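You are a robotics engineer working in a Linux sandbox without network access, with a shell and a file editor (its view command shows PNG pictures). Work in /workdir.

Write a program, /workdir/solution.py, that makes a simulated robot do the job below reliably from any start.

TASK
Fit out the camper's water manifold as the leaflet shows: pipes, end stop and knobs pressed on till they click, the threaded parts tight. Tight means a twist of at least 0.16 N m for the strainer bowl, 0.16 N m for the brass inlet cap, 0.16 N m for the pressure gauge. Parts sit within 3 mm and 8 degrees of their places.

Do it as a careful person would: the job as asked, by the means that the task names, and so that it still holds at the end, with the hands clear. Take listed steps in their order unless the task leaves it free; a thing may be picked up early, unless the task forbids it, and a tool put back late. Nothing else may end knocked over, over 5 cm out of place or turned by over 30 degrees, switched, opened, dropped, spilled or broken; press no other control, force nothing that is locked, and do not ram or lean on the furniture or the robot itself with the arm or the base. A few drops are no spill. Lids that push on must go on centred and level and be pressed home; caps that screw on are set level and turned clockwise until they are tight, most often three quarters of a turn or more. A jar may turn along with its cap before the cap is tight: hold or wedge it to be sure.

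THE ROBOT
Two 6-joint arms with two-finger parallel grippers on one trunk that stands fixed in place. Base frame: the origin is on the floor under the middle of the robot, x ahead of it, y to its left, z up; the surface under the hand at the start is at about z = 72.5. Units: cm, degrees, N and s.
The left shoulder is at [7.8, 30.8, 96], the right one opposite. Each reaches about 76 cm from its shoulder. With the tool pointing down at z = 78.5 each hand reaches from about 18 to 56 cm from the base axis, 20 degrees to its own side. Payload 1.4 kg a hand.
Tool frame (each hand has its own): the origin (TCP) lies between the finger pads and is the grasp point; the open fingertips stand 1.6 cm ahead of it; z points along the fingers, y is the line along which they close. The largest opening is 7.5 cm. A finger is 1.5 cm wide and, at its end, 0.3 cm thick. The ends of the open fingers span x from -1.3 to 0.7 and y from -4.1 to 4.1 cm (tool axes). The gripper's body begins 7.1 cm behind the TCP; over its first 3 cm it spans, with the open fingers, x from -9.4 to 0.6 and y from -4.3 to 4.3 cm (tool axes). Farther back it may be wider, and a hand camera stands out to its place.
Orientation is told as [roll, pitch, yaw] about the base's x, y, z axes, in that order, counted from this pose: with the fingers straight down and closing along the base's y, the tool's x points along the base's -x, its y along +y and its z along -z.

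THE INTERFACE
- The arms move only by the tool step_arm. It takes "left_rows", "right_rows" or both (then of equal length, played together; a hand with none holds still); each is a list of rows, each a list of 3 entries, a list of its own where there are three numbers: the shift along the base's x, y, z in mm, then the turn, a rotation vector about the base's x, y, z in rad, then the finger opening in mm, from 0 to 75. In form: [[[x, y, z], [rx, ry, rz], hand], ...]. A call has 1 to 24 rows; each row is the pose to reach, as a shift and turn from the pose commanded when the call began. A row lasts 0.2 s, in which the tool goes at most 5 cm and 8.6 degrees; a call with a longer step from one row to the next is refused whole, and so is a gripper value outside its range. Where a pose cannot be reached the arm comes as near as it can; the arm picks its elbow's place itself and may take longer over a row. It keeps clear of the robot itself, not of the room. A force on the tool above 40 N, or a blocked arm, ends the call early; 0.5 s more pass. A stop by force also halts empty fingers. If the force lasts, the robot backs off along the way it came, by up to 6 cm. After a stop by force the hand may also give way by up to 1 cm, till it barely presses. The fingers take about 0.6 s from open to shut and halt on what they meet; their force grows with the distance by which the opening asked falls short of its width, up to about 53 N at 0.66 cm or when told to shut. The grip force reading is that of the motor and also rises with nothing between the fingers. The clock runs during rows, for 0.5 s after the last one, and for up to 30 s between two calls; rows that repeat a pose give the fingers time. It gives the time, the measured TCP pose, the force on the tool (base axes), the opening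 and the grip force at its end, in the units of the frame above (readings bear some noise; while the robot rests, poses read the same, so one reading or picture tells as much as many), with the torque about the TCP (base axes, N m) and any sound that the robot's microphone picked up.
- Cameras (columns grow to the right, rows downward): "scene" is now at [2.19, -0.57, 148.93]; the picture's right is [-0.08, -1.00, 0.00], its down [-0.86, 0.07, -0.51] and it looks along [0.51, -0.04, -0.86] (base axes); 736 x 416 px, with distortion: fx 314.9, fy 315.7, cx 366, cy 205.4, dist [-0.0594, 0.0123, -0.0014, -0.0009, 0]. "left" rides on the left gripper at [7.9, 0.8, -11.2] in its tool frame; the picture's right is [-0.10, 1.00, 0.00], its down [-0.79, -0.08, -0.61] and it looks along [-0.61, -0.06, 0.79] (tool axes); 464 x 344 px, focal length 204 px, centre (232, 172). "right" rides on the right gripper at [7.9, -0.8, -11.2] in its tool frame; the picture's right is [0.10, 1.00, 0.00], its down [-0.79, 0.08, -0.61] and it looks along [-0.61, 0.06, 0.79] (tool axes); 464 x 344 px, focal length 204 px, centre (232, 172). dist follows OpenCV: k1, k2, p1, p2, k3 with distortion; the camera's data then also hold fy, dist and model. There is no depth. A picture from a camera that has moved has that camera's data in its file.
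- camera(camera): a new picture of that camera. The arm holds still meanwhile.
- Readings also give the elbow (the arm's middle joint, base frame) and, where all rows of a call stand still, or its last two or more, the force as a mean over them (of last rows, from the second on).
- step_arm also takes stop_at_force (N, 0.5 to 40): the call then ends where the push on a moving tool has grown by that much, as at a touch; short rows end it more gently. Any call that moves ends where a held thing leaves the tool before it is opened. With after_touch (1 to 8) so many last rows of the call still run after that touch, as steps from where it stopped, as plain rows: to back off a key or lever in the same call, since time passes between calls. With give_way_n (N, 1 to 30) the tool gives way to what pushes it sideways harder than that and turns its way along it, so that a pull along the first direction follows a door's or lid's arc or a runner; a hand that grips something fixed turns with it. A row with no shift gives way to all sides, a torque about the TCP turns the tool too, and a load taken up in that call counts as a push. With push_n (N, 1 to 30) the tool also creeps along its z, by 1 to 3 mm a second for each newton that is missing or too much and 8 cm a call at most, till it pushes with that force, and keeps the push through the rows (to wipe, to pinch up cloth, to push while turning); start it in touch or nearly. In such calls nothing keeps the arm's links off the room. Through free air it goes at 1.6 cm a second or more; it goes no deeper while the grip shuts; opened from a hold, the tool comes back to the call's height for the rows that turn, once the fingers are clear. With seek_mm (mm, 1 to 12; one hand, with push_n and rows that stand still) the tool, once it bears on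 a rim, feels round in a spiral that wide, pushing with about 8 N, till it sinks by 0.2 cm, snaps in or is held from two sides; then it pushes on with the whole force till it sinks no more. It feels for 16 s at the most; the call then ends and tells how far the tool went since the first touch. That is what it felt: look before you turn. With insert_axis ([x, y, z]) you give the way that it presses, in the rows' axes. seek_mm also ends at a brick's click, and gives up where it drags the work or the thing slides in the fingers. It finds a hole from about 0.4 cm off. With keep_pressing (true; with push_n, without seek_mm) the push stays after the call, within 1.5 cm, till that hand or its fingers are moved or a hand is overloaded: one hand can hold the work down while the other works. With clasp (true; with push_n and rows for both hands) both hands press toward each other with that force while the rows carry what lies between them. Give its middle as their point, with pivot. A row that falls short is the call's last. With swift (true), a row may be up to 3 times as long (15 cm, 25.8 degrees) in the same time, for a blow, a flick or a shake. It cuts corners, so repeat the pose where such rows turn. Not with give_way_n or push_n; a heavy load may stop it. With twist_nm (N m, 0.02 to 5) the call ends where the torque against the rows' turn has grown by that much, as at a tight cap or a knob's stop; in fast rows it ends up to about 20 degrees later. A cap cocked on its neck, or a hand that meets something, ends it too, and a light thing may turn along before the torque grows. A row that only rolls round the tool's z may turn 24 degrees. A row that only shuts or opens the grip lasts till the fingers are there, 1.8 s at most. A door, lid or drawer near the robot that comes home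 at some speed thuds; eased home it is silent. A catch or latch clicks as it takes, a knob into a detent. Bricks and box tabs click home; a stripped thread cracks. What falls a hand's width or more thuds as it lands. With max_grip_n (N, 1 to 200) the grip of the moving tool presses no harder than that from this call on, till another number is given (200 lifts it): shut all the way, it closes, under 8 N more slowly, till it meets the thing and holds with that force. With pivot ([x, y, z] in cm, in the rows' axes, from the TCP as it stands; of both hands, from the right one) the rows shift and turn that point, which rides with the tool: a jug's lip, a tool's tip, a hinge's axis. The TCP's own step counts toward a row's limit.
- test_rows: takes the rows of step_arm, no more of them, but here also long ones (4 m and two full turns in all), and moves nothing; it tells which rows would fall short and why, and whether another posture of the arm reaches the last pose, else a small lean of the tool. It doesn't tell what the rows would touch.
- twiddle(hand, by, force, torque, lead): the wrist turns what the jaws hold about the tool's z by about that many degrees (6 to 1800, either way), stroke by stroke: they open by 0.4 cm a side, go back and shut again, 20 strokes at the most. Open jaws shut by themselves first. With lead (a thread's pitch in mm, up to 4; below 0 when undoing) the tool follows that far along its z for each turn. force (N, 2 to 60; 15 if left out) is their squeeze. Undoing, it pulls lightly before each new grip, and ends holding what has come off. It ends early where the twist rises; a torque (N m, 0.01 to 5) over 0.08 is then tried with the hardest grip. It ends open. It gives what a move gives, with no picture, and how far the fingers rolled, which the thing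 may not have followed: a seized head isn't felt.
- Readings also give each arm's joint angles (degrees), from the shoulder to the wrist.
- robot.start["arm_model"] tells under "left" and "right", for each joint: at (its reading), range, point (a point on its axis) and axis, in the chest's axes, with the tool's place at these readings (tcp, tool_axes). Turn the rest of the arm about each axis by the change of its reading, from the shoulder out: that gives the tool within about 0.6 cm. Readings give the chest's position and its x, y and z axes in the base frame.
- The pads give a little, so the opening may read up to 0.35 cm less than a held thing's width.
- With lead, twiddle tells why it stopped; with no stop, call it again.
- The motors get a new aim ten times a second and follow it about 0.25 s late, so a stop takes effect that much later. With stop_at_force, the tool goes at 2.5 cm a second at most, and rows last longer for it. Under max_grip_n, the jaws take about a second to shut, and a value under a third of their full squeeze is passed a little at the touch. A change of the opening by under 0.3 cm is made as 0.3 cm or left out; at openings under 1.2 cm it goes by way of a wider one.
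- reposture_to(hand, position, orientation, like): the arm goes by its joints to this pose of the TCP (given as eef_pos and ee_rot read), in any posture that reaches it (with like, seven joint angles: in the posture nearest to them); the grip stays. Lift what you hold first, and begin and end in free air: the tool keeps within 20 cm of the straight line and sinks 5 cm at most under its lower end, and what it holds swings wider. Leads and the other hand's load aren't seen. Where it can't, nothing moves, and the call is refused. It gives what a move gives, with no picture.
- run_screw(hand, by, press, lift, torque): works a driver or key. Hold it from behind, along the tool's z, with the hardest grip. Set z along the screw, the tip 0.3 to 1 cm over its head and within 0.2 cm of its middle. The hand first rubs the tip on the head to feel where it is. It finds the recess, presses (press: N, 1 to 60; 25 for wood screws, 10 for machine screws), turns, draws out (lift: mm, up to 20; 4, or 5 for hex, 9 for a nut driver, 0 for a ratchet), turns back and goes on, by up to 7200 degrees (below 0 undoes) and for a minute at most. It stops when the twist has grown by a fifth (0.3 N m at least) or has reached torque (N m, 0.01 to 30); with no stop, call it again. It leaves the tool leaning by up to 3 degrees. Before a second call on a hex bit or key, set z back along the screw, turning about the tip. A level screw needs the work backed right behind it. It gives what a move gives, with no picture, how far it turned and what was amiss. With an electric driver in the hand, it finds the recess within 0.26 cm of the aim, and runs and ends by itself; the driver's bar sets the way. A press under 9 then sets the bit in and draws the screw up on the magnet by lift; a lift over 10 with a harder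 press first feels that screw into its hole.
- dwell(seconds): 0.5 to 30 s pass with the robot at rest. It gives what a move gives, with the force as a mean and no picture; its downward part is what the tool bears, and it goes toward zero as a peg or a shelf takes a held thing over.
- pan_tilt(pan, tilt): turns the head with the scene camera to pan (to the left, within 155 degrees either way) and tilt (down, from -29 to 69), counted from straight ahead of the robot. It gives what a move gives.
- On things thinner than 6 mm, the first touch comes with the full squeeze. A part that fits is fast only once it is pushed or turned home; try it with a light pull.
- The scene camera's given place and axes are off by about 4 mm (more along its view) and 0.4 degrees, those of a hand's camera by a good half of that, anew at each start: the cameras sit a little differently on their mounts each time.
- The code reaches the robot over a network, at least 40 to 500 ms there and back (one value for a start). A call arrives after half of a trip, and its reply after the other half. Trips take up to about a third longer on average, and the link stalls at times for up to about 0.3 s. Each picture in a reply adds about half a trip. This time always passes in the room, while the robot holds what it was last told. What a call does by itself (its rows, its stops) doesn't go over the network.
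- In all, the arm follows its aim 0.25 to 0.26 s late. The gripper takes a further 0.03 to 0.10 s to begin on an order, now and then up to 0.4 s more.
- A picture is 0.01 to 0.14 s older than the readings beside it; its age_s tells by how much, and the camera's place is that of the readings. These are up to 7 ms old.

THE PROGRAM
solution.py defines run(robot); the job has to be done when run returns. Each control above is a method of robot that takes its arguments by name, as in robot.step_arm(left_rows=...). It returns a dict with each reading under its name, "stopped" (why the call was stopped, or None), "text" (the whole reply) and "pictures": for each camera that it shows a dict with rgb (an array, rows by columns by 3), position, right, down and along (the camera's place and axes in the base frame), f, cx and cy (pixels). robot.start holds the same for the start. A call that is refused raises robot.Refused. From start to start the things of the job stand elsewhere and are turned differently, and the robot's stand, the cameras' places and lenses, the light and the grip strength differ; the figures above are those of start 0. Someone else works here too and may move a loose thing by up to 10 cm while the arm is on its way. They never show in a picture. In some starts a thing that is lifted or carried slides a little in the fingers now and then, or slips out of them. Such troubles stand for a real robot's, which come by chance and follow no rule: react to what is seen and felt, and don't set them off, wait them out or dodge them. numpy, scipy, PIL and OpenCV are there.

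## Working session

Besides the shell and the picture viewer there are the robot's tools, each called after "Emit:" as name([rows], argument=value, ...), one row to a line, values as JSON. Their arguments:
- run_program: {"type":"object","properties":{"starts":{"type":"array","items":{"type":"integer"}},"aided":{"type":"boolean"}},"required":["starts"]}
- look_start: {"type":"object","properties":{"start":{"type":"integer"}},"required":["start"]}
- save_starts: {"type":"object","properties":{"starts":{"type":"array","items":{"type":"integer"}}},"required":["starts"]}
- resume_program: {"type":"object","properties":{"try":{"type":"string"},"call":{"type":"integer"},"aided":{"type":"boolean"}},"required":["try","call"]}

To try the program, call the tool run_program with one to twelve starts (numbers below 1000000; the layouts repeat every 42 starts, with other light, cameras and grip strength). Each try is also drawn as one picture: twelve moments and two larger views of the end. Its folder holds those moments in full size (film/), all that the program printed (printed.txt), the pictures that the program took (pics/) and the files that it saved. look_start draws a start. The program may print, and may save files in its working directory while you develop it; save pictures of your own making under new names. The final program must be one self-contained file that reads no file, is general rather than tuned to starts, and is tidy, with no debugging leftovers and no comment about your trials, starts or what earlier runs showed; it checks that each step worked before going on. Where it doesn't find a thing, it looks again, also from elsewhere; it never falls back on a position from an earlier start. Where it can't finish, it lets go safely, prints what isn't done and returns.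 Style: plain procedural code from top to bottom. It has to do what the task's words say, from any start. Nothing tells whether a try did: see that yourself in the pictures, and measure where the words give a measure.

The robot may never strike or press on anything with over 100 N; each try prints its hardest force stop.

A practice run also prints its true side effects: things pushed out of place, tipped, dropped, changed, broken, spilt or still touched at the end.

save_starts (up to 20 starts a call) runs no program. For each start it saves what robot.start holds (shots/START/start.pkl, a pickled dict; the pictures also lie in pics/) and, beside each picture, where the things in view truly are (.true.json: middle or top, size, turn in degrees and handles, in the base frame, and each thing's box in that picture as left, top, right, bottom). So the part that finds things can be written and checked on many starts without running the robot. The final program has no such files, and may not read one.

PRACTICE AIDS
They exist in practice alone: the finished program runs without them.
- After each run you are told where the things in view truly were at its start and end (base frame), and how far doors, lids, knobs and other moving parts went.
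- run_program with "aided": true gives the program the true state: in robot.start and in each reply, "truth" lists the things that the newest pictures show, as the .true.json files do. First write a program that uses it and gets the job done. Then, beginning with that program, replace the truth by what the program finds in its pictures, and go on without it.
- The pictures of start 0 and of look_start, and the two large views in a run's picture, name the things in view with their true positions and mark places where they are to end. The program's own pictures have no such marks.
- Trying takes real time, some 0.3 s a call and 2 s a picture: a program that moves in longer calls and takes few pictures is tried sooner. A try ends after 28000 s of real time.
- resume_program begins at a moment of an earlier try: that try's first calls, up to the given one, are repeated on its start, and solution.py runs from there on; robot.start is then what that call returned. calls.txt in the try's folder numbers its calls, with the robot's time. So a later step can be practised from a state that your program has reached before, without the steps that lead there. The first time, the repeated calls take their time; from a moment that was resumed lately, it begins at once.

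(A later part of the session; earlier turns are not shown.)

```bash
cd /workdir && ls && wc -l src/* && cat src/a_head.py
```

```text
G.json
G3.pkl
V.pkl
V2.pkl
ba0.py
ba1.py
ba2.py
ba3.py
bx.sh
cal1.py
crop.py
ed.py
feas.py
fing.py
fing2.py
geo.py
hist.py
kin.py
lab.py
mont.py
mv.py
o.sh
pics
pv.py
runs
shots
solution.py
src
src_021
src_old
start0
t1.py
t10.py
t11.py
t12.py
t13.py
t14.py
t15.py
t16.py
t17.py
t18.py
t19.py
t2.py
t20.py
t21.py
t22.py
t23.py
t24.py
t25.py
t26.py
t27.py
t28.py
t3.py
t4.py
t5.py
t6.py
t7.py
t8.py
t9.py
tab.py
tmp
trk.py
x1.py
x2.py
x3.py
x3a.py
x3b.py
x3c.py
x4.py
x5.py
x6.py
x_base.py
x_drop.py
  235 src/a_head.py
  106 src/b_kin.py
  307 src/c_vis.py
  237 src/d_find.py
   22 src/dev.py
  141 src/e_move.py
  145 src/f_plan.py
  420 src/g_skill.py
   84 src/h_run.py
 1697 total
"""Fits out the camper water manifold in the order of its leaflet.

The head camera finds the panel and the loose parts. The panel's outline in the hand pictures tells where
the hands truly are, and each part's outline tells where it lies or how it sits between the fingers.
A part that no single grip takes to its seat is set down on the table and gripped anew.
Lengths are in cm, angles in radians.
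"""
from collections import namedtuple
from contextlib import suppress

import cv2
import numpy as np
from scipy import ndimage
from scipy.spatial import ConvexHull
from scipy.spatial.transform import Rotation

DEG = np.pi / 180
UP = np.array([0.0, 0.0, 1.0])
LEVEL = 1 - UP
TABLE = 72.5
SIDE = {"left": 1, "right": -1}
PITCH = 0.18  # of the threads, about
TWIST = 0.25  # N m at which a stroke on a thread ends
PROBE = 5 * DEG  # the turn that tries a thread; the wrist yields by one degree to 0.17 N m
REGRIP = 6  # what setting a part down costs in the choice of grips

BLUE, RED, WHITE, BRASS = (55, 95, 185), (195, 52, 46), (180, 176, 170), (155, 115, 35)
GREY, DARK, WOOD, GLASS = (105, 105, 106), (45, 45, 45), (135, 112, 86), (112, 126, 133)
PAPER, DIAL = (200, 193, 185), (215, 213, 210, 130, 125, 120)
# Two colours in one: of the faces that look up, and of the others.
BLUE_PLASTIC, RED_PLASTIC, GREY_PLASTIC = (*BLUE, 43, 55, 92), (*RED, 125, 34, 24), (*GREY, 62, 58, 55)
STEEL, MESH, POLISHED = (150, 148, 146, 90, 80, 68), (135, 135, 137, 75, 72, 70), (185, 142, 55, 115, 80, 22)
NO_DRUMS = np.zeros((0, 18))
BORE_SHADE = 0.4

# shape: a stack of drums (from, to, radius, bore, colour), counted from the foot, the end that goes on first
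# tilts: the degrees from upright at which the part can rest; grip: how far from its foot it is held
# rim, sunk, home: the foot's height where it meets its seat, where it has surely entered, and at the end
Kind = namedtuple("Kind", "shape tilts grip rim sunk home joint")
PIPE = (0, 90), 5.0, 5.42, 4.6, 3.6, "click"
KNOB = (0, 68, 95, 180), 1.7, 5.7, 5.2, 4.8, "click"
KINDS = {
    "blue pipe": Kind([(0, 6.5, 0.76, 0.55, BLUE_PLASTIC)], *PIPE),
    "red pipe": Kind([(0, 6.5, 0.76, 0.55, RED_PLASTIC)], *PIPE),
    "end stop": Kind([(0, 2.5, 0.76, 0, GREY_PLASTIC), (2.5, 3.78, 1.12, 0, GREY_PLASTIC)], (82, 0, 180), 3.15, *PIPE[2:]),
    "blue knob": Kind([(0, 1.13, 1.03, 0.45, BLUE_PLASTIC), (1.13, 2.15, 1.42, 0, BLUE_PLASTIC)], *KNOB),
    "red knob": Kind([(0, 1.13, 1.03, 0.45, RED_PLASTIC), (1.13, 2.15, 1.42, 0, RED_PLASTIC)], *KNOB),
    "screen": Kind([(0, 3.53, 1.28, 0.92, MESH)], (0, 90), 2.5, 5.6, 4.8, 4.2, "loose"),
    "bowl": Kind([(0, 1.09, 2.43, 2.1, (30, 26, 22)), (1.09, 4.3, 2.3, 0, GLASS)],
                 (0, 92, 180), 3.0, 5.05, 4.89, 4.2, "thread"),
    "cap": Kind([(0, 1.15, 1.62, 1.33, POLISHED), (1.15, 1.47, 1.62, 0, POLISHED)],
                (0, 90, 180), 0.85, 5.3, 5.0, 4.2, "thread"),
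    "gauge": Kind([(0, 1.5, 0.6, 0, BRASS), (1.5, 3.48, 2.06, 0, STEEL), (3.48, 3.49, 2.06, 0, DIAL)],
                  (0, 45, 92, 180), 2.5, 5.8, 5.62, 4.9, "thread"),
}

# The leaflet's steps: each part with its seat's x and y from the middle of the panel.
STEPS = [
    [("end stop", 4.0, -13.5), ("blue pipe", 4.0, 5.5), ("blue pipe", 4.0, 0.8),
     ("red pipe", 4.0, -3.9), ("red pipe", 4.0, -8.6)],
    [("red knob", -3.8, -8.6), ("red knob", -3.8, -3.9), ("blue knob", -3.8, 0.8), ("blue knob", -3.8, 5.5)],
    [("screen", 3.6, 11.8)],
    [("bowl", 3.6, 11.8)],
    [("gauge", -3.8, -14.0), ("cap", -4.2, 11.8)],
]
PLATE, BOARD, STAND = np.array([[7.65, 16.5, 1.3], [8.5, 5.5, 2.0], [16.5, 45, 86]])
HOLE = 1.4  # how deep the pipes stand in the parts board
LEAFLET = np.array([[x, y, z] for x, z in ((0, 0), (15, 26.5), (18, 0)) for y in (-21.2, 21.2)])

# The arm, and the hand in its tool axes; the finger is the one on the +y side, shut.
JOINT_AXES = np.eye(3)[[2, 1, 1, 1, 0, 2]]
LINKS = np.array([[2, 0, 0], [0, 0, 26.4], [24.5, 0, 6], [0, 0, -7.4], [0, 0, 0], [-4.4, 0, -16.63]])
JOINT_LOW = DEG * np.array([-140, -80, -76, -170, -85, -115])
JOINT_HIGH = DEG * np.array([140, 112, 80, -6, 85, 115])
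STICTION = DEG * np.array([0.3, 0.6, -0.65, 0.65, 0.35, 0.3])
STIFFNESS = np.array([80, 80, 80, 10, 10, 10])
TOOL_DOWN = np.diag([-1.0, 1.0, -1.0])
FINGER = np.array([[0.7, 0, 1.6], [0.7, 0.25, 1.6], [-0.2, 0, 1.6], [0.7, 0.6, -0.7], [0.7, 0, -0.7],
                   [-2.45, 0, -0.7], [0.7, 2.75, -6], [0.7, 0, -6], [-4.5, 0, -2.8], [-7.5, 0, -6]])
PADS = np.array([[0, 0, 0.8], [0.12, 0, 1.0], [0.25, 0, 1.2], [0.35, 0, 1.35]])

# The table top as a map with two cells to the cm.
MAP = np.stack(np.meshgrid(np.arange(18, 90, 0.5), np.arange(-75, 75, 0.5), TABLE, indexing="ij"), -1)[:, :, 0]


class Setback(Exception):
    """A step did not work out."""


# ---------------------------------------------------------------- geometry

def norm(v):
    return np.linalg.norm(v, axis=-1)


def unit(v):
    return v / np.maximum(norm(v), 1e-9)[..., None]


def turn(vector):
    """The matrix of a rotation vector, or of each of many."""
    vector = np.array(vector, float)
    return Rotation.from_rotvec(vector.reshape(-1, 3)).as_matrix().reshape(vector.shape + (3,))


def turn_vector(matrix):
    return Rotation.from_matrix(matrix).as_rotvec()


def angle_between(a, b):
    return np.arccos(np.clip(unit(a) @ unit(b), -1, 1))


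def swing(a, b):
    """The shortest turn that takes direction a to direction b."""
    return turn(unit(np.cross(a, b)) * angle_between(a, b))


def drum(start, end, radius, colour, bore=0, edges="tbs"):
    """A cylinder as one row; edges names those to track: top, bottom, sides, inner rims."""
    return [*start, *end, radius, bore, *np.resize(colour, 6), *[e in edges for e in "tbsi"]]


def post(x, y, low, high, radius, colour, bore=0, edges="tbs"):
    return drum([x, y, low], [x, y, high], radius, colour, bore, edges)


def block(corners, colour):
    """A convex body as its planes and its colour."""
    return np.unique(ConvexHull(corners).equations.round(6), axis=0), colour


def box_corners(origin, axes, size):
    """The corners of a box that stands on its origin; size is half its length, half its width, its height."""
    return origin + (np.array([[x, y, z] for x in (-1, 1) for y in (-1, 1) for z in (0, 1)]) * size) @ axes.T


def drum_distances(points, drums):
    """The distance of each point from each drum, below zero inside."""
    axes, middles = unit(drums[:, 3:6] - drums[:, :3]), (drums[:, :3] + drums[:, 3:6]) / 2
    along = np.abs(points @ axes.T - (middles * axes).sum(1))
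    squares = (points ** 2).sum(1)[:, None] - 2 * points @ middles.T + (middles ** 2).sum(1)
    across = np.sqrt(np.maximum(squares - along ** 2, 0)) - drums[:, 6]
    along -= norm(middles - drums[:, :3])
    return np.where((across > 0) & (along > 0), np.sqrt(across ** 2 + along ** 2), np.maximum(across, along))


# ---------------------------------------------------------------- the things on the table

def part_drums(kind, foot, axis):
    return np.array([drum(foot + low * axis, foot + high * axis, radius, colour, bore,
                          "" if high - low < 0.1 else "tbsi" if bore else "tbs")
                     for low, high, radius, bore, colour in KINDS[kind].shape], float)


def length_of(kind):
    return KINDS[kind].shape[-1][1]


def radius_of(kind):
    return max(row[2] for row in KINDS[kind].shape)


def middle_of(part):
    return part["foot"] + part["axis"] * length_of(part["kind"]) / 2


def extent(kind, cosine):
    """How far a part reaches from its foot in a direction with this cosine to its axis."""
    sine = np.sqrt(np.maximum(1 - cosine ** 2, 0))
    return np.max([end * cosine + row[2] * sine for row in KINDS[kind].shape for end in row[:2]], axis=0)


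def resting_foot(kind, spot, axis):
    """The foot of a part that rests, with its middle over the spot, on a level top through that spot."""
    return spot - LEVEL * axis * length_of(kind) / 2 + UP * extent(kind, -axis[2])


def resting_axes(tilts, step):
    return [turn(UP * yaw * DEG) @ [np.sin(tilt * DEG), 0, np.cos(tilt * DEG)]
            for tilt in tilts for yaw in range(0, 360 if tilt % 180 else 1, step)]


def seat_place(job, seat, height):
    return job["origin"] + job["axes"] @ [seat[1], seat[2], height]


def panel_drums(origin, axes):
    rows = []
    for y, colour in zip((5.5, 0.8, -3.9, -8.6, -13.5), (BLUE, BLUE, RED, RED, GREY)):
        rows += [post(4, y, 5.02, 5.42, 1.29, colour, 0.8), post(4, y, 1.3, 5.02, 1.31, WHITE, 0.8, "s"),
                 drum([-3.8, y, 2.5], [4, y, 2.5], 0.91, WHITE, 0, "s")]
        if colour != GREY:
            rows += [post(-3.8, y, 4.48, 4.82, 1.24, colour), post(-3.8, y, 2.4, 4.48, 1.28, WHITE, 0, "s"),
                     post(-3.8, y, 4.82, 5.71, 0.38, BRASS), post(-3.8, y, 1.3, 2.4, 0.9, WHITE, 0, "")]
    rows += [post(-3.8, -14, 4.81, 5.83, 1.18, BRASS, 0.72), post(-3.8, -14, 1.3, 4.81, 1.17, WHITE, 0, ""),
             post(-4.2, 11.8, 4.4, 5.28, 1.22, BRASS), post(-4.2, 11.8, 1.3, 4.4, 1.45, BRASS, 0, ""),
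             post(3.6, 11.8, 1.3, 4.2, 2.6, WHITE), post(3.6, 11.8, 4.2, 5.04, 1.96, WHITE, 1.7, "t"),
             post(3.6, 11.8, 4.2, 5.55, 0.9, WHITE, 0, ""),
             drum([-3.8, 7.5, 2.82], [-3.8, -0.8, 2.82], 1.31, WHITE, 0, "s"),
             drum([-3.8, -2.3, 2.82], [-3.8, -15.3, 2.82], 1.31, WHITE, 0, "s"),
             drum([-4.2, 11.8, 2.5], [3.6, 11.8, 2.5], 0.9, WHITE, 0, ""),
             drum([-3.8, 7, 2.5], [3.6, 11.8, 2.5], 0.9, WHITE, 0, "")]
    drums = np.array(rows, float)
    drums[:, :6] = (drums[:, :6].reshape(-1, 3) @ axes.T + origin).reshape(-1, 6)
    return drums


def surroundings(job, without=None):
    """The drums and the blocks of all known things at rest."""
    drums = [part_drums(part["kind"], part["foot"], part["axis"])
             for part in job["parts"] if part is not without and part["state"] != "held"]
    blocks = [block(box_corners(job["origin"], job["axes"], PLATE), DARK)]
    if "board" in job:
        blocks.append(block(box_corners(*job["board"], BOARD), WOOD))
    if "leaflet" in job:
        blocks.append(block(job["leaflet"], PAPER))
    return np.vstack([panel_drums(job["origin"], job["axes"])] + drums), blocks


def with_panel_moved(job, motion):
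    """A copy of the job in which the panel and the parts on it are shifted and turned."""
    origin, spin = job["origin"] + motion[:3], turn(motion[3:])
    parts = [dict(part, foot=origin + spin @ (part["foot"] - job["origin"]), axis=spin @ part["axis"])
             if part["state"] == "seated" else part for part in job["parts"]]
    return dict(job, origin=origin, axes=spin @ job["axes"], parts=parts)


def move_panel(job, motion):
    moved = with_panel_moved(job, motion)
    job["origin"], job["axes"] = moved["origin"], moved["axes"]
    for part, other in zip(job["parts"], moved["parts"]):
        part.update(other)
```

```bash
cd /workdir && cat src/b_kin.py src/c_vis.py
```

```text
# ---------------------------------------------------------------- the arms' kinematics and their errors

def shoulder(hand):
    return np.array([6.0, 30.0 * SIDE[hand], 96.0])


def bearing(hand, point):
    return np.arctan2(point[1] - shoulder(hand)[1], point[0] - shoulder(hand)[0])


def tool_axes(yaw, tilt):
    """The tool leaning forward by tilt in the direction yaw."""
    return turn(np.multiply.outer(yaw, UP)) @ turn([0, -tilt, 0]) @ TOOL_DOWN


def links(hand, q):
    """The places of the links' ends from the shoulder to the TCP, and the tool's axes."""
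    turns, axes, points = turn(q[..., None] * JOINT_AXES), np.eye(3), [shoulder(hand)]
    for k, link in enumerate(LINKS):
        axes = axes @ turns[..., k, :, :]
        points.append(points[-1] + axes @ link)
    return np.array(points[1:]), axes @ TOOL_DOWN


def forward(hand, q):
    points, axes = links(hand, q)
    return points[-1], axes


def inverse(hand, tcp, axes, least_bend=0):
    """The joint angles for tool poses; beyond the arm's reach they are those of the stretched arm."""
    x, y, z = np.moveaxis(tcp - axes @ TOOL_DOWN @ LINKS[5] - shoulder(hand), -1, 0)
    yaw = np.arctan2(y, x)
    m = np.moveaxis(turn(np.multiply.outer(-yaw, UP)) @ axes @ TOOL_DOWN, (-2, -1), (0, 1))
    pitch = np.arctan2(m[0, 2], m[2, 2])
    offset, upper, fore, wrist = norm(LINKS[:4])
    out, up = np.hypot(x, y) - offset + wrist * np.sin(pitch), z + wrist * np.cos(pitch)
    bend = np.arccos(np.clip((out ** 2 + up ** 2 - upper ** 2 - fore ** 2) / (2 * upper * fore), -1, np.cos(least_bend)))
    lean = np.arctan2(out, up) - np.arctan2(fore * np.sin(bend), upper + fore * np.cos(bend))
    elbow = bend - np.arctan2(LINKS[2, 0], LINKS[2, 2])
    return np.stack([yaw, lean, elbow, pitch - lean - elbow, np.arcsin(np.clip(-m[1, 2], -1, 1)),
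                     np.arctan2(m[1, 0], m[1, 1])], -1)


def read_pose(reply, hand):
    angles = Rotation.from_euler("xyz", reply[hand + "_ee_rot"], degrees=True)
    return np.array(reply[hand + "_eef_pos"]), angles.as_matrix() @ TOOL_DOWN


def new_arm(start, hand):
    """An arm's state. Its errors are: joint offsets (6), sag (3), shift of the base (3), turn of the camera (3)."""
    tcp, axes = read_pose(start, hand)
    picture = start["pictures"][hand]
    lens = axes.T @ (picture["position"] - tcp)
    lens_axes = axes.T @ np.array([picture["right"], picture["down"], picture["along"]]).T
    spread = np.r_[DEG * np.array([1.2, 2, 2.5, 3, 3, 4]), [0.15 * DEG] * 3, 0.9, 0.9, 0.4, [0.25 * DEG] * 3]
    return {"hand": hand, "aim": inverse(hand, tcp, axes), "aim known": False, "opening": 7.5, "held": None,
            "parked": False, "known": False, "lens": lens, "given lens": lens, "lens axes": turn(turn_vector(lens_axes)),
            "errors": np.r_[np.zeros(6), DEG * np.array([0.33, 0.28, 0.5]), np.zeros(6)],
            "doubt": np.diag(spread ** 2), "play": np.zeros(15)}


def joint_errors(hand, q, errors):
    """By how much the true joint angles exceed the motors' readings q: their offsets and the sag under load."""
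    points = links(hand, q)[0]
    out = np.moveaxis(points[..., 0] * np.cos(q[..., 0]) + points[..., 1] * np.sin(q[..., 0]), 0, -1)
    weights = np.triu([[0, 0.103, 0.054, 0.108, 0, 0.02]] * 3)
    torques = out @ weights.T - out[..., :3] * weights.sum(1) + 0.13
    return errors[:6] + (errors[6:9] * torques) @ np.eye(3, 6, 1)


def true_pose(arm, q, errors=None):
    """Where the tool truly is when the motors read q."""
    errors = arm["errors"] + arm["play"] if errors is None else errors
    tcp, axes = forward(arm["hand"], q + joint_errors(arm["hand"], q, errors))
    return tcp + errors[9:12], axes @ turn(errors[12:])


def joints_for(arm, tcp, axes):
    """The motor readings at which the tool truly has this pose, or comes as near as it can."""
    errors = arm["errors"] + arm["play"]
    q = real = inverse(arm["hand"], tcp - errors[9:12], axes @ turn(-errors[12:]), 10 * DEG + max(errors[2], 0))
    for _ in range(2):
        q = real - joint_errors(arm["hand"], q, errors)
    return np.clip(q, JOINT_LOW, JOINT_HIGH)


def reach_to_spare(q):
    return norm(LINKS[1:3]).sum() * (1 - np.cos((q[..., 2] + np.arctan2(LINKS[2, 0], LINKS[2, 2])) / 2))


def joints_now(job, arm):
    return inverse(arm["hand"], *read_pose(job["reply"], arm["hand"]))


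def pose_now(job, arm):
    return true_pose(arm, joints_now(job, arm))


def leaning(hand, q, point, force):
    """The joint angles to ask for so that the soft joints, held at q, push down at this point of the tool."""
    tcp, axes = forward(hand, q + 1e-4 * np.eye(7, 6))
    heights = (tcp + axes @ point)[:, 2]
    return q - force * 100 * (heights[:6] - heights[6]) / STIFFNESS


# ---------------------------------------------------------------- fitting outlines to pictures

OPPONENT = np.array([[0.3, 0.4, 0.3], [0.7, -0.7, 0], [0.4, 0.4, -0.8]])

# A part's pose, the share of its outline that matches, and by what length that outweighs the rest.
Fit = namedtuple("Fit", "foot axis share worth")


def new_view(picture):
    """A picture without distortion, with its camera's data."""
    image, f = picture["rgb"].astype(np.float32), picture["f"]
    if "dist" in picture:
        ideal = np.array([[f, 0, picture["cx"]], [0, f, picture["cy"]], [0, 0, 1]])
        real = ideal + np.diag([0, picture["fy"] - f, 0])
        maps = cv2.initUndistortRectifyMap(real, np.array(picture["dist"]), None, ideal, image.shape[1::-1], cv2.CV_32F)
        image = cv2.remap(image, *maps, cv2.INTER_CUBIC)
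    axes = np.array([picture["right"], picture["down"], picture["along"]]).T
    return {"image": image, "f": f, "centre": np.array([picture["cx"], picture["cy"]]) - 0.5, "blocks": [],
            "at": np.array(picture["position"], float), "axes": turn(turn_vector(axes)),
            "free": np.ones(image.shape[:2], np.float32), "load": NO_DRUMS}


def project(view, points):
    seen = (points - view["at"]) @ view["axes"]
    return seen[..., :2] / np.maximum(seen[..., 2:], 0.1) * view["f"] + view["centre"]


def rays(view, pixels):
    flat = (pixels - view["centre"]) / view["f"]
    return unit(np.concatenate([flat, np.ones_like(flat[..., :1])], -1) @ view["axes"].T)


def on_level(view, pixels, height):
    """Where the rays through these pixels meet a level plane."""
    ways = rays(view, np.asarray(pixels, float))
    return view["at"] + ways * (height - view["at"][2]) / np.minimum(ways[..., 2:], -1e-3)


def sample(image, pixels):
    """The image's values at a two-dimensional array of pixels; zero outside."""
    return cv2.remap(image, pixels.astype(np.float32), None, cv2.INTER_LINEAR, borderValue=0)


def cast(view, pixels, drums, blocks):
    """The depth and colour that the drums and blocks would show at these pixels."""
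    ways = rays(view, pixels)
    axes = drums[:, 3:6] - drums[:, :3]
    offset = view["at"] - drums[:, :3]
    start, rate = (offset * unit(axes)).sum(1), ways @ unit(axes).T + 1e-9
    a, b, c = 1.000001 - rate ** 2, ways @ offset.T - rate * start, (offset ** 2).sum(1) - start ** 2
    outer, inner = [np.sqrt(np.maximum(b * b - a * (c - drums[:, k] ** 2), 0)) for k in (6, 7)]
    ends = -start / rate, (norm(axes) - start) / rate
    enter = np.maximum((-b - outer) / a, np.minimum(*ends))
    in_bore = np.abs(enter * a + b) < inner
    enter = np.where(in_bore, (inner - b) / a, enter)
    enter[(enter >= np.minimum((outer - b) / a, np.maximum(*ends))) | (enter < 0)] = 1e4
    ray, nearest = np.arange(len(ways)), enter.argmin(1)
    depth = enter[ray, nearest]
    axis, reached = unit(axes)[nearest], offset[nearest] + depth[:, None] * ways
    upward = np.where(depth == np.minimum(*ends)[ray, nearest], -np.sign(rate[ray, nearest]) * axis[:, 2],
                      unit(reached - axis * (reached * axis).sum(1, keepdims=True))[:, 2])
    colour = np.where(upward[:, None] > 0.45, drums[nearest, 8:11], drums[nearest, 11:14])
    colour = np.where(in_bore[ray, nearest, None], BORE_SHADE * drums[nearest, 11:14], colour)
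    colour[depth == 1e4] = WOOD
    for planes, paint in blocks:
        rate = ways @ planes[:, :3].T + 1e-9
        meet = -(planes[:, :3] @ view["at"] + planes[:, 3]) / rate
        enter = np.where(rate < 0, meet, 0).max(1)
        hit = (enter < np.where(rate > 0, meet, 1e4).min(1)) & (enter < depth)
        depth[hit], colour[hit] = enter[hit], paint
    return depth, colour


def outline(view, drums, spacing):
    """Points on the drums' edges, as rows of place, tangent and the shift that rounds a corner off."""
    rows = [np.zeros((0, 9))]
    for row in drums:
        start, end, radius = row[:3], row[3:6], row[6]
        axis, to_lens = unit(end - start), view["at"] - (start + end) / 2
        density = view["f"] / max(norm(to_lens), 12) / spacing
        across = to_lens - (to_lens @ axis) * axis
        front, side = unit(across), np.cross(axis, unit(across))
        angles = np.linspace(0, 2 * np.pi, max(int(6.3 * radius * density), 10), endpoint=False)[:, None]
        out, tangent = np.cos(angles) * front + np.sin(angles) * side, np.cos(angles) * side - np.sin(angles) * front
        for wanted, middle, rim, corner in ((row[14], end, radius, out + axis), (row[15], start, radius, out - axis),
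                                            (row[17], end, row[7], axis - out), (row[17], start, row[7], -axis - out)):
            if wanted:
                normal = unit(np.cross(tangent, middle + rim * out - view["at"]))
                jut = (normal * corner).sum(1, keepdims=True)
                rows.append(np.c_[middle + rim * out, tangent, -0.09 * normal * (jut - np.clip(jut, -1, 1))])
        lean = radius / max(norm(across), 1e-6)
        count = int(norm(end - start) * density * (front @ unit(to_lens)) + 0.5)
        if row[16] and lean < 1 and count:
            spine = start + (np.arange(count)[:, None] + 0.5) / count * (end - start)
            for sign in (-1, 1):
                flank = radius * (lean * front + sign * np.sqrt(1 - lean ** 2) * side)
                rows.append(np.c_[spine + flank, np.tile(np.r_[axis, 0, 0, 0], (count, 1))])
    return np.vstack(rows)


def plate_outline(origin, axes):
    rows = []
    for along, count in ((0, 20), (1, 46)):
        way, out = np.eye(3)[along], np.eye(3)[1 - along]
        for t in np.linspace(-0.93, 0.93, count):
            rows += [np.r_[origin + axes @ (PLATE * (t * way + sign * out + max(top, 0.3) * UP)), axes @ way,
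                           -0.05 * axes @ (sign * out + (2 * top - 1) * UP)] for sign in (-1, 1) for top in (0, 1)]
    return np.array(rows)


def image_normals(view, points, tangents):
    return unit(project(view, points + 0.01 * tangents) - project(view, points))[:, ::-1] * [1, -1]


def visible_edges(view, rows, drums, blocks):
    """Those outline points that show: place, normal in the picture, and the change of colour to expect."""
    pixels, normals = project(view, rows[:, :3]), image_normals(view, rows[:, :3], rows[:, 3:6])
    keep = sample(view["free"], pixels[:, None] + normals[:, None] * [[-1.5], [0], [1.5]]).min(1) > 0.99
    keep &= (rows[:, :3] - view["at"]) @ view["axes"][:, 2] > 3
    rows, pixels, normals = rows[keep], pixels[keep], normals[keep]
    before, after = [cast(view, pixels + s * normals, drums, blocks + view["blocks"]) for s in (-0.15, 0.15)]
    change = (after[1] - before[1]) @ OPPONENT.T
    keep = np.minimum(before[0], after[0]) > norm(rows[:, :3] - view["at"]) - 0.65
    keep &= norm(change) > 20
    return (rows[:, :3] + rows[:, 6:])[keep], normals[keep], (unit(change) * np.clip(70 / (norm(change) + 1), 1, 2.5)[:, None])[keep]


def find_edges(view, points, normals, changes, reach):
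    """For each point the pixel of the best matching edge along its normal, and a weight."""
    if not len(points):
        return np.zeros((0, 2)), np.zeros(0)
    pixels, steps = project(view, points), np.arange(-reach - 1.5, reach + 1.6, 0.5)
    line = sample(view["image"], pixels[:, None] + normals[:, None] * steps[:, None]) @ OPPONENT.T
    slope, steps = (line[:, 4:] + line[:, 3:-1] - line[:, 1:-3] - line[:, :-4]) / 2, steps[2:-2]
    agree = np.einsum("nkc,nc->nk", slope, changes)
    score = np.maximum(agree, 0) ** 2 / (norm(slope) * norm(changes)[:, None] + 1e-3)
    best = (score * np.exp(-0.5 * (steps / (reach + 0.5)) ** 2))[:, 1:-1].argmax(1) + 1
    each = np.arange(len(best))
    a, b, c = agree[each, best - 1], agree[each, best], agree[each, best + 1]
    shift = steps[best] + 0.5 * np.clip((c - a) / np.maximum(2 * (2 * b - a - c), 1e-3), -1, 1)
    return pixels + normals * shift[:, None], np.clip((score[each, best] - 4) / 20, 0, 1) * (np.abs(shift) < reach)


def pixel_rates(view, points, normals, pivot):
    """How far each point moves along its normal for a shift (3) and a turn about the pivot (3)."""
    seen = (points - view["at"]) @ view["axes"]
    rate = np.c_[normals, -(normals * seen[:, :2]).sum(1) / seen[:, 2]] * view["f"] / seen[:, 2:] @ view["axes"].T
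    return np.c_[rate, np.cross(points - pivot, rate)]


def fit_motion(view, edges_at, pivot, freedom, reaches, start=None):
    """The shift and turn about the pivot that brings an outline onto the picture's edges.

    The columns of freedom are the motions allowed, each one standard deviation long; edges_at(motion) gives
    the visible edges. Returns the multiples of those columns, their information, and the share and number
    of the points that match.
    """
    amounts = np.zeros(freedom.shape[1]) if start is None else start
    for reach in reaches:
        points, normals, changes = edges_at(freedom @ amounts)
        targets, strength = find_edges(view, points, normals, changes, reach)
        rates = pixel_rates(view, points, normals, pivot + (freedom @ amounts)[:3]) @ freedom
        misses = ((targets - project(view, points)) * normals).sum(1)
        for scale in (reach, reach / 2, reach / 3, reach / 3):
            weights = strength / (1 + (misses / scale) ** 2) ** 2
            information = rates.T @ (rates * weights[:, None])
            step = np.linalg.solve(information + np.eye(len(amounts)), rates.T @ (weights * misses) - amounts)
            amounts, misses = amounts + step, misses - rates @ step
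    matched = np.sum((strength > 0.15) & (np.abs(misses) < 0.9))
    return amounts, information, matched / max(len(points), 1), matched


def panel_edges(job, view):
    drums, blocks = surroundings(job)
    rows = np.vstack([outline(view, panel_drums(job["origin"], job["axes"]), 3),
                      plate_outline(job["origin"], job["axes"])])
    return visible_edges(view, rows, np.vstack([drums, view["load"]]), blocks)


def fit_panel(job, view, freedom, reaches, start=None):
    return fit_motion(view, lambda motion: panel_edges(with_panel_moved(job, motion), view),
                      job["origin"], freedom, reaches, start)


def fit_part(job, view, part, foot, axis, freedom, reaches):
    """Refines a part's pose from this guess.

    The part's seeming size says little about its distance, so an extra shift along the view is fitted and dropped.
    """
    others, blocks = surroundings(job, part)
    pivot = foot + axis * KINDS[part["kind"]].grip

    def pose_at(motion):
        return pivot + motion[:3] + turn(motion[3:]) @ (foot - pivot), turn(motion[3:]) @ axis

    def edges_at(motion):
        drums = part_drums(part["kind"], *pose_at(motion))
        if part["state"] == "held" and KINDS[part["kind"]].joint == "click":  # shaded plastic is of one tone
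            drums[:, 8:14] = np.tile(drums[:, 8:11] + drums[:, 11:14], 2) / 2
        return visible_edges(view, outline(view, drums, 1), np.vstack([drums, others]), blocks)

    along = np.r_[0.02 * (pivot - view["at"]), 0, 0, 0]
    amounts, _, share, count = fit_motion(view, edges_at, pivot, np.c_[freedom, along], reaches)
    worth = count * (1 - 0.45 / share) * norm(pivot - view["at"]) / view["f"] if count else -9
    return Fit(*pose_at(freedom @ amounts[:-1]), share * min(count / 25, 1), worth)


def hand_view(job, arm, picture):
    """A hand's picture with the tool's true pose, and with the hand's own body and load as things in the way."""
    view, width = new_view(picture), job["reply"][arm["hand"] + "_width"]
    read_axes = view["axes"] @ arm["lens axes"].T
    view["joints"] = inverse(arm["hand"], view["at"] - read_axes @ arm["given lens"], read_axes)
    view["tool"] = tcp, axes = true_pose(arm, view["joints"])
    view["at"], view["axes"] = tcp + axes @ arm["lens"], axes @ arm["lens axes"]
    pieces = [tcp + ((piece + [0, width / 2, 0]) * [1, sign, 1]) @ axes.T
              for sign in (-1, 1) for piece in (FINGER[:6], FINGER[3:])]
    pieces.append(box_corners(tcp + axes @ [-4.3, 0, -10], axes, [5, 7, 4.3]))
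    view["blocks"] = [block(points, DARK) for points in pieces]
    covered = np.zeros(view["free"].shape, np.uint8)
    for points in pieces:
        cv2.fillConvexPoly(covered, cv2.convexHull(np.round(project(view, points)).astype(np.int32)), 1)
    view["free"] -= cv2.morphologyEx(covered, cv2.MORPH_GRADIENT, np.ones((3, 3)))
    if arm["held"]:
        foot, axis = arm["held"]["in hand"]
        view["load"] = part_drums(arm["held"]["kind"], tcp + axes @ foot, axes @ axis)
    return view


def panel_motions(job, arm, q):
    """How the panel seems to move in the hand's picture for a change of each of the arm's errors."""
    tcp, axes = true_pose(arm, q)
    columns = []
    for change in 1e-4 * np.eye(15):
        other, other_axes = true_pose(arm, q, arm["errors"] + change)
        spin = axes @ other_axes.T
        columns.append(1e4 * np.r_[tcp + spin @ (job["origin"] - other) - job["origin"], turn_vector(spin)])
    return np.array(columns).T


def ring_marks(view, origin, axes, blur):
    """For the panel's blue and red rings: where the picture has their colour, and their places."""
    drums = panel_drums(origin, axes)
    red, green, blue = np.moveaxis(view["image"] / (view["image"].sum(2, keepdims=True) + 30), 2, 0)
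    return [(np.sqrt(cv2.GaussianBlur(mask.astype(np.float32), None, blur)),
             drums[(drums[:, 8:11] == colour).all(1), 3:6])
            for colour, mask in ((BLUE, blue - red > 0.15), (RED, red - 1.6 * green > 0.12))]


def rough_panel_motion(job, view):
    """The turn of the camera that lays the panel's coloured rings onto those in the picture, as a panel's motion."""
    marks, angles = ring_marks(view, job["origin"], job["axes"], 4), DEG * np.arange(-12, 12.1, 0.6)
    nods = turn([view["axes"] @ [a, b, 0] for a in angles for b in angles])
    spins = np.vstack([nods @ turn(view["axes"][:, 2] * roll) for roll in DEG * np.arange(-14, 15, 2)])
    score = sum(sample(image, project(view, view["at"] + (rings - view["at"]) @ spins.transpose(0, 2, 1))).sum(1)
                for image, rings in marks)
    best = spins[score.argmax()]
    return np.r_[(best - np.eye(3)) @ (job["origin"] - view["at"]), turn_vector(best)]


def locate_hand(job, arm, picture, roughly=False):
    """Learns the arm's errors and the panel's drift from where the panel shows in the hand's picture."""
    arm["play"] = np.zeros(15)
    play = np.diag(np.r_[DEG * np.array([0.14, 0.07, 0.07, 0.12, 0.14, 0.12]), 0, 0, 0, 0.04, 0.04, 0.02, 0, 0, 0])
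    causes = np.c_[np.linalg.cholesky(arm["doubt"]), play]
    drift = job["drift"] * np.diag([1, 1, 0, 0, 0, 0.06])
    view = hand_view(job, arm, picture)
    freedom = np.c_[panel_motions(job, arm, view["joints"]) @ causes, drift]
    start = np.linalg.lstsq(freedom, rough_panel_motion(job, view), rcond=None)[0] if roughly else None
    amounts, information, share, count = fit_panel(job, view, freedom, (6, 4, 3) if roughly else (5, 3, 2), start)
    trace('locate', arm['hand'], share, count, 'drift', (drift @ amounts[30:])[[0, 1, 5]] * [10, 10, 57]) if (share < .6 and count > 10) or norm(drift @ amounts[30:]) > .15 else 0  # dev
    if share < 0.45 + 0.15 * roughly or count < 60:
        return False
    arm["errors"] = arm["errors"] + causes[:, :15] @ amounts[:15]
    arm["play"] = play @ amounts[15:30]
    move_panel(job, drift @ amounts[30:])
    if not roughly:
        spread = np.linalg.inv(0.3 * information + np.eye(len(amounts)))[:15, :15]
        arm["doubt"] = causes[:, :15] @ spread @ causes[:, :15].T + 0.01 * play @ play.T
        job["drift"] = 0.01
    return True


def locate_lens(arm, picture, width):
    """Finds where the camera sits on the hand from the outline of the fingers."""
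    view = new_view(picture)
    view["at"], view["axes"] = arm["lens"], arm["lens axes"]
    points, tangents, outward = [], [], []
    for sign in (-1, 1):
        for start, end, out in (([0.7, 0.3, 1], [0.7, 0.52, -0.3], 1), ([0.7, 0.76, -1.2], [0.7, 1.92, -4], 1),
                                ([-0.65, 0, 1.15], [-2.55, 0, -0.8], -1)):
            line = (np.linspace(start, end, 15) + [0, width / 2, 0]) * [1, sign, 1]
            points += list(line)
            tangents += [unit(line[1] - line[0])] * 15
            outward += [[0, sign * out, 0]] * 15
    points, tangents = np.array(points), np.array(tangents)
    normals = image_normals(view, points, tangents)
    normals *= np.sign(((project(view, points + outward) - project(view, points)) * normals).sum(1))[:, None]
    brighter = np.tile(unit(OPPONENT @ np.subtract(WHITE, DARK)), (len(points), 1))
    freedom = 0.6 * np.eye(6, 3)
    amounts, _, share, _ = fit_motion(view, lambda motion: (points + motion[:3], normals, brighter),
                                      np.zeros(3), freedom, (12, 8, 4, 2))
    trace('lens', share, freedom @ amounts)  # dev
    if share > 0.6:
        arm["lens"] = arm["lens"] - (freedom @ amounts)[:3]
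    return share > 0.6
```

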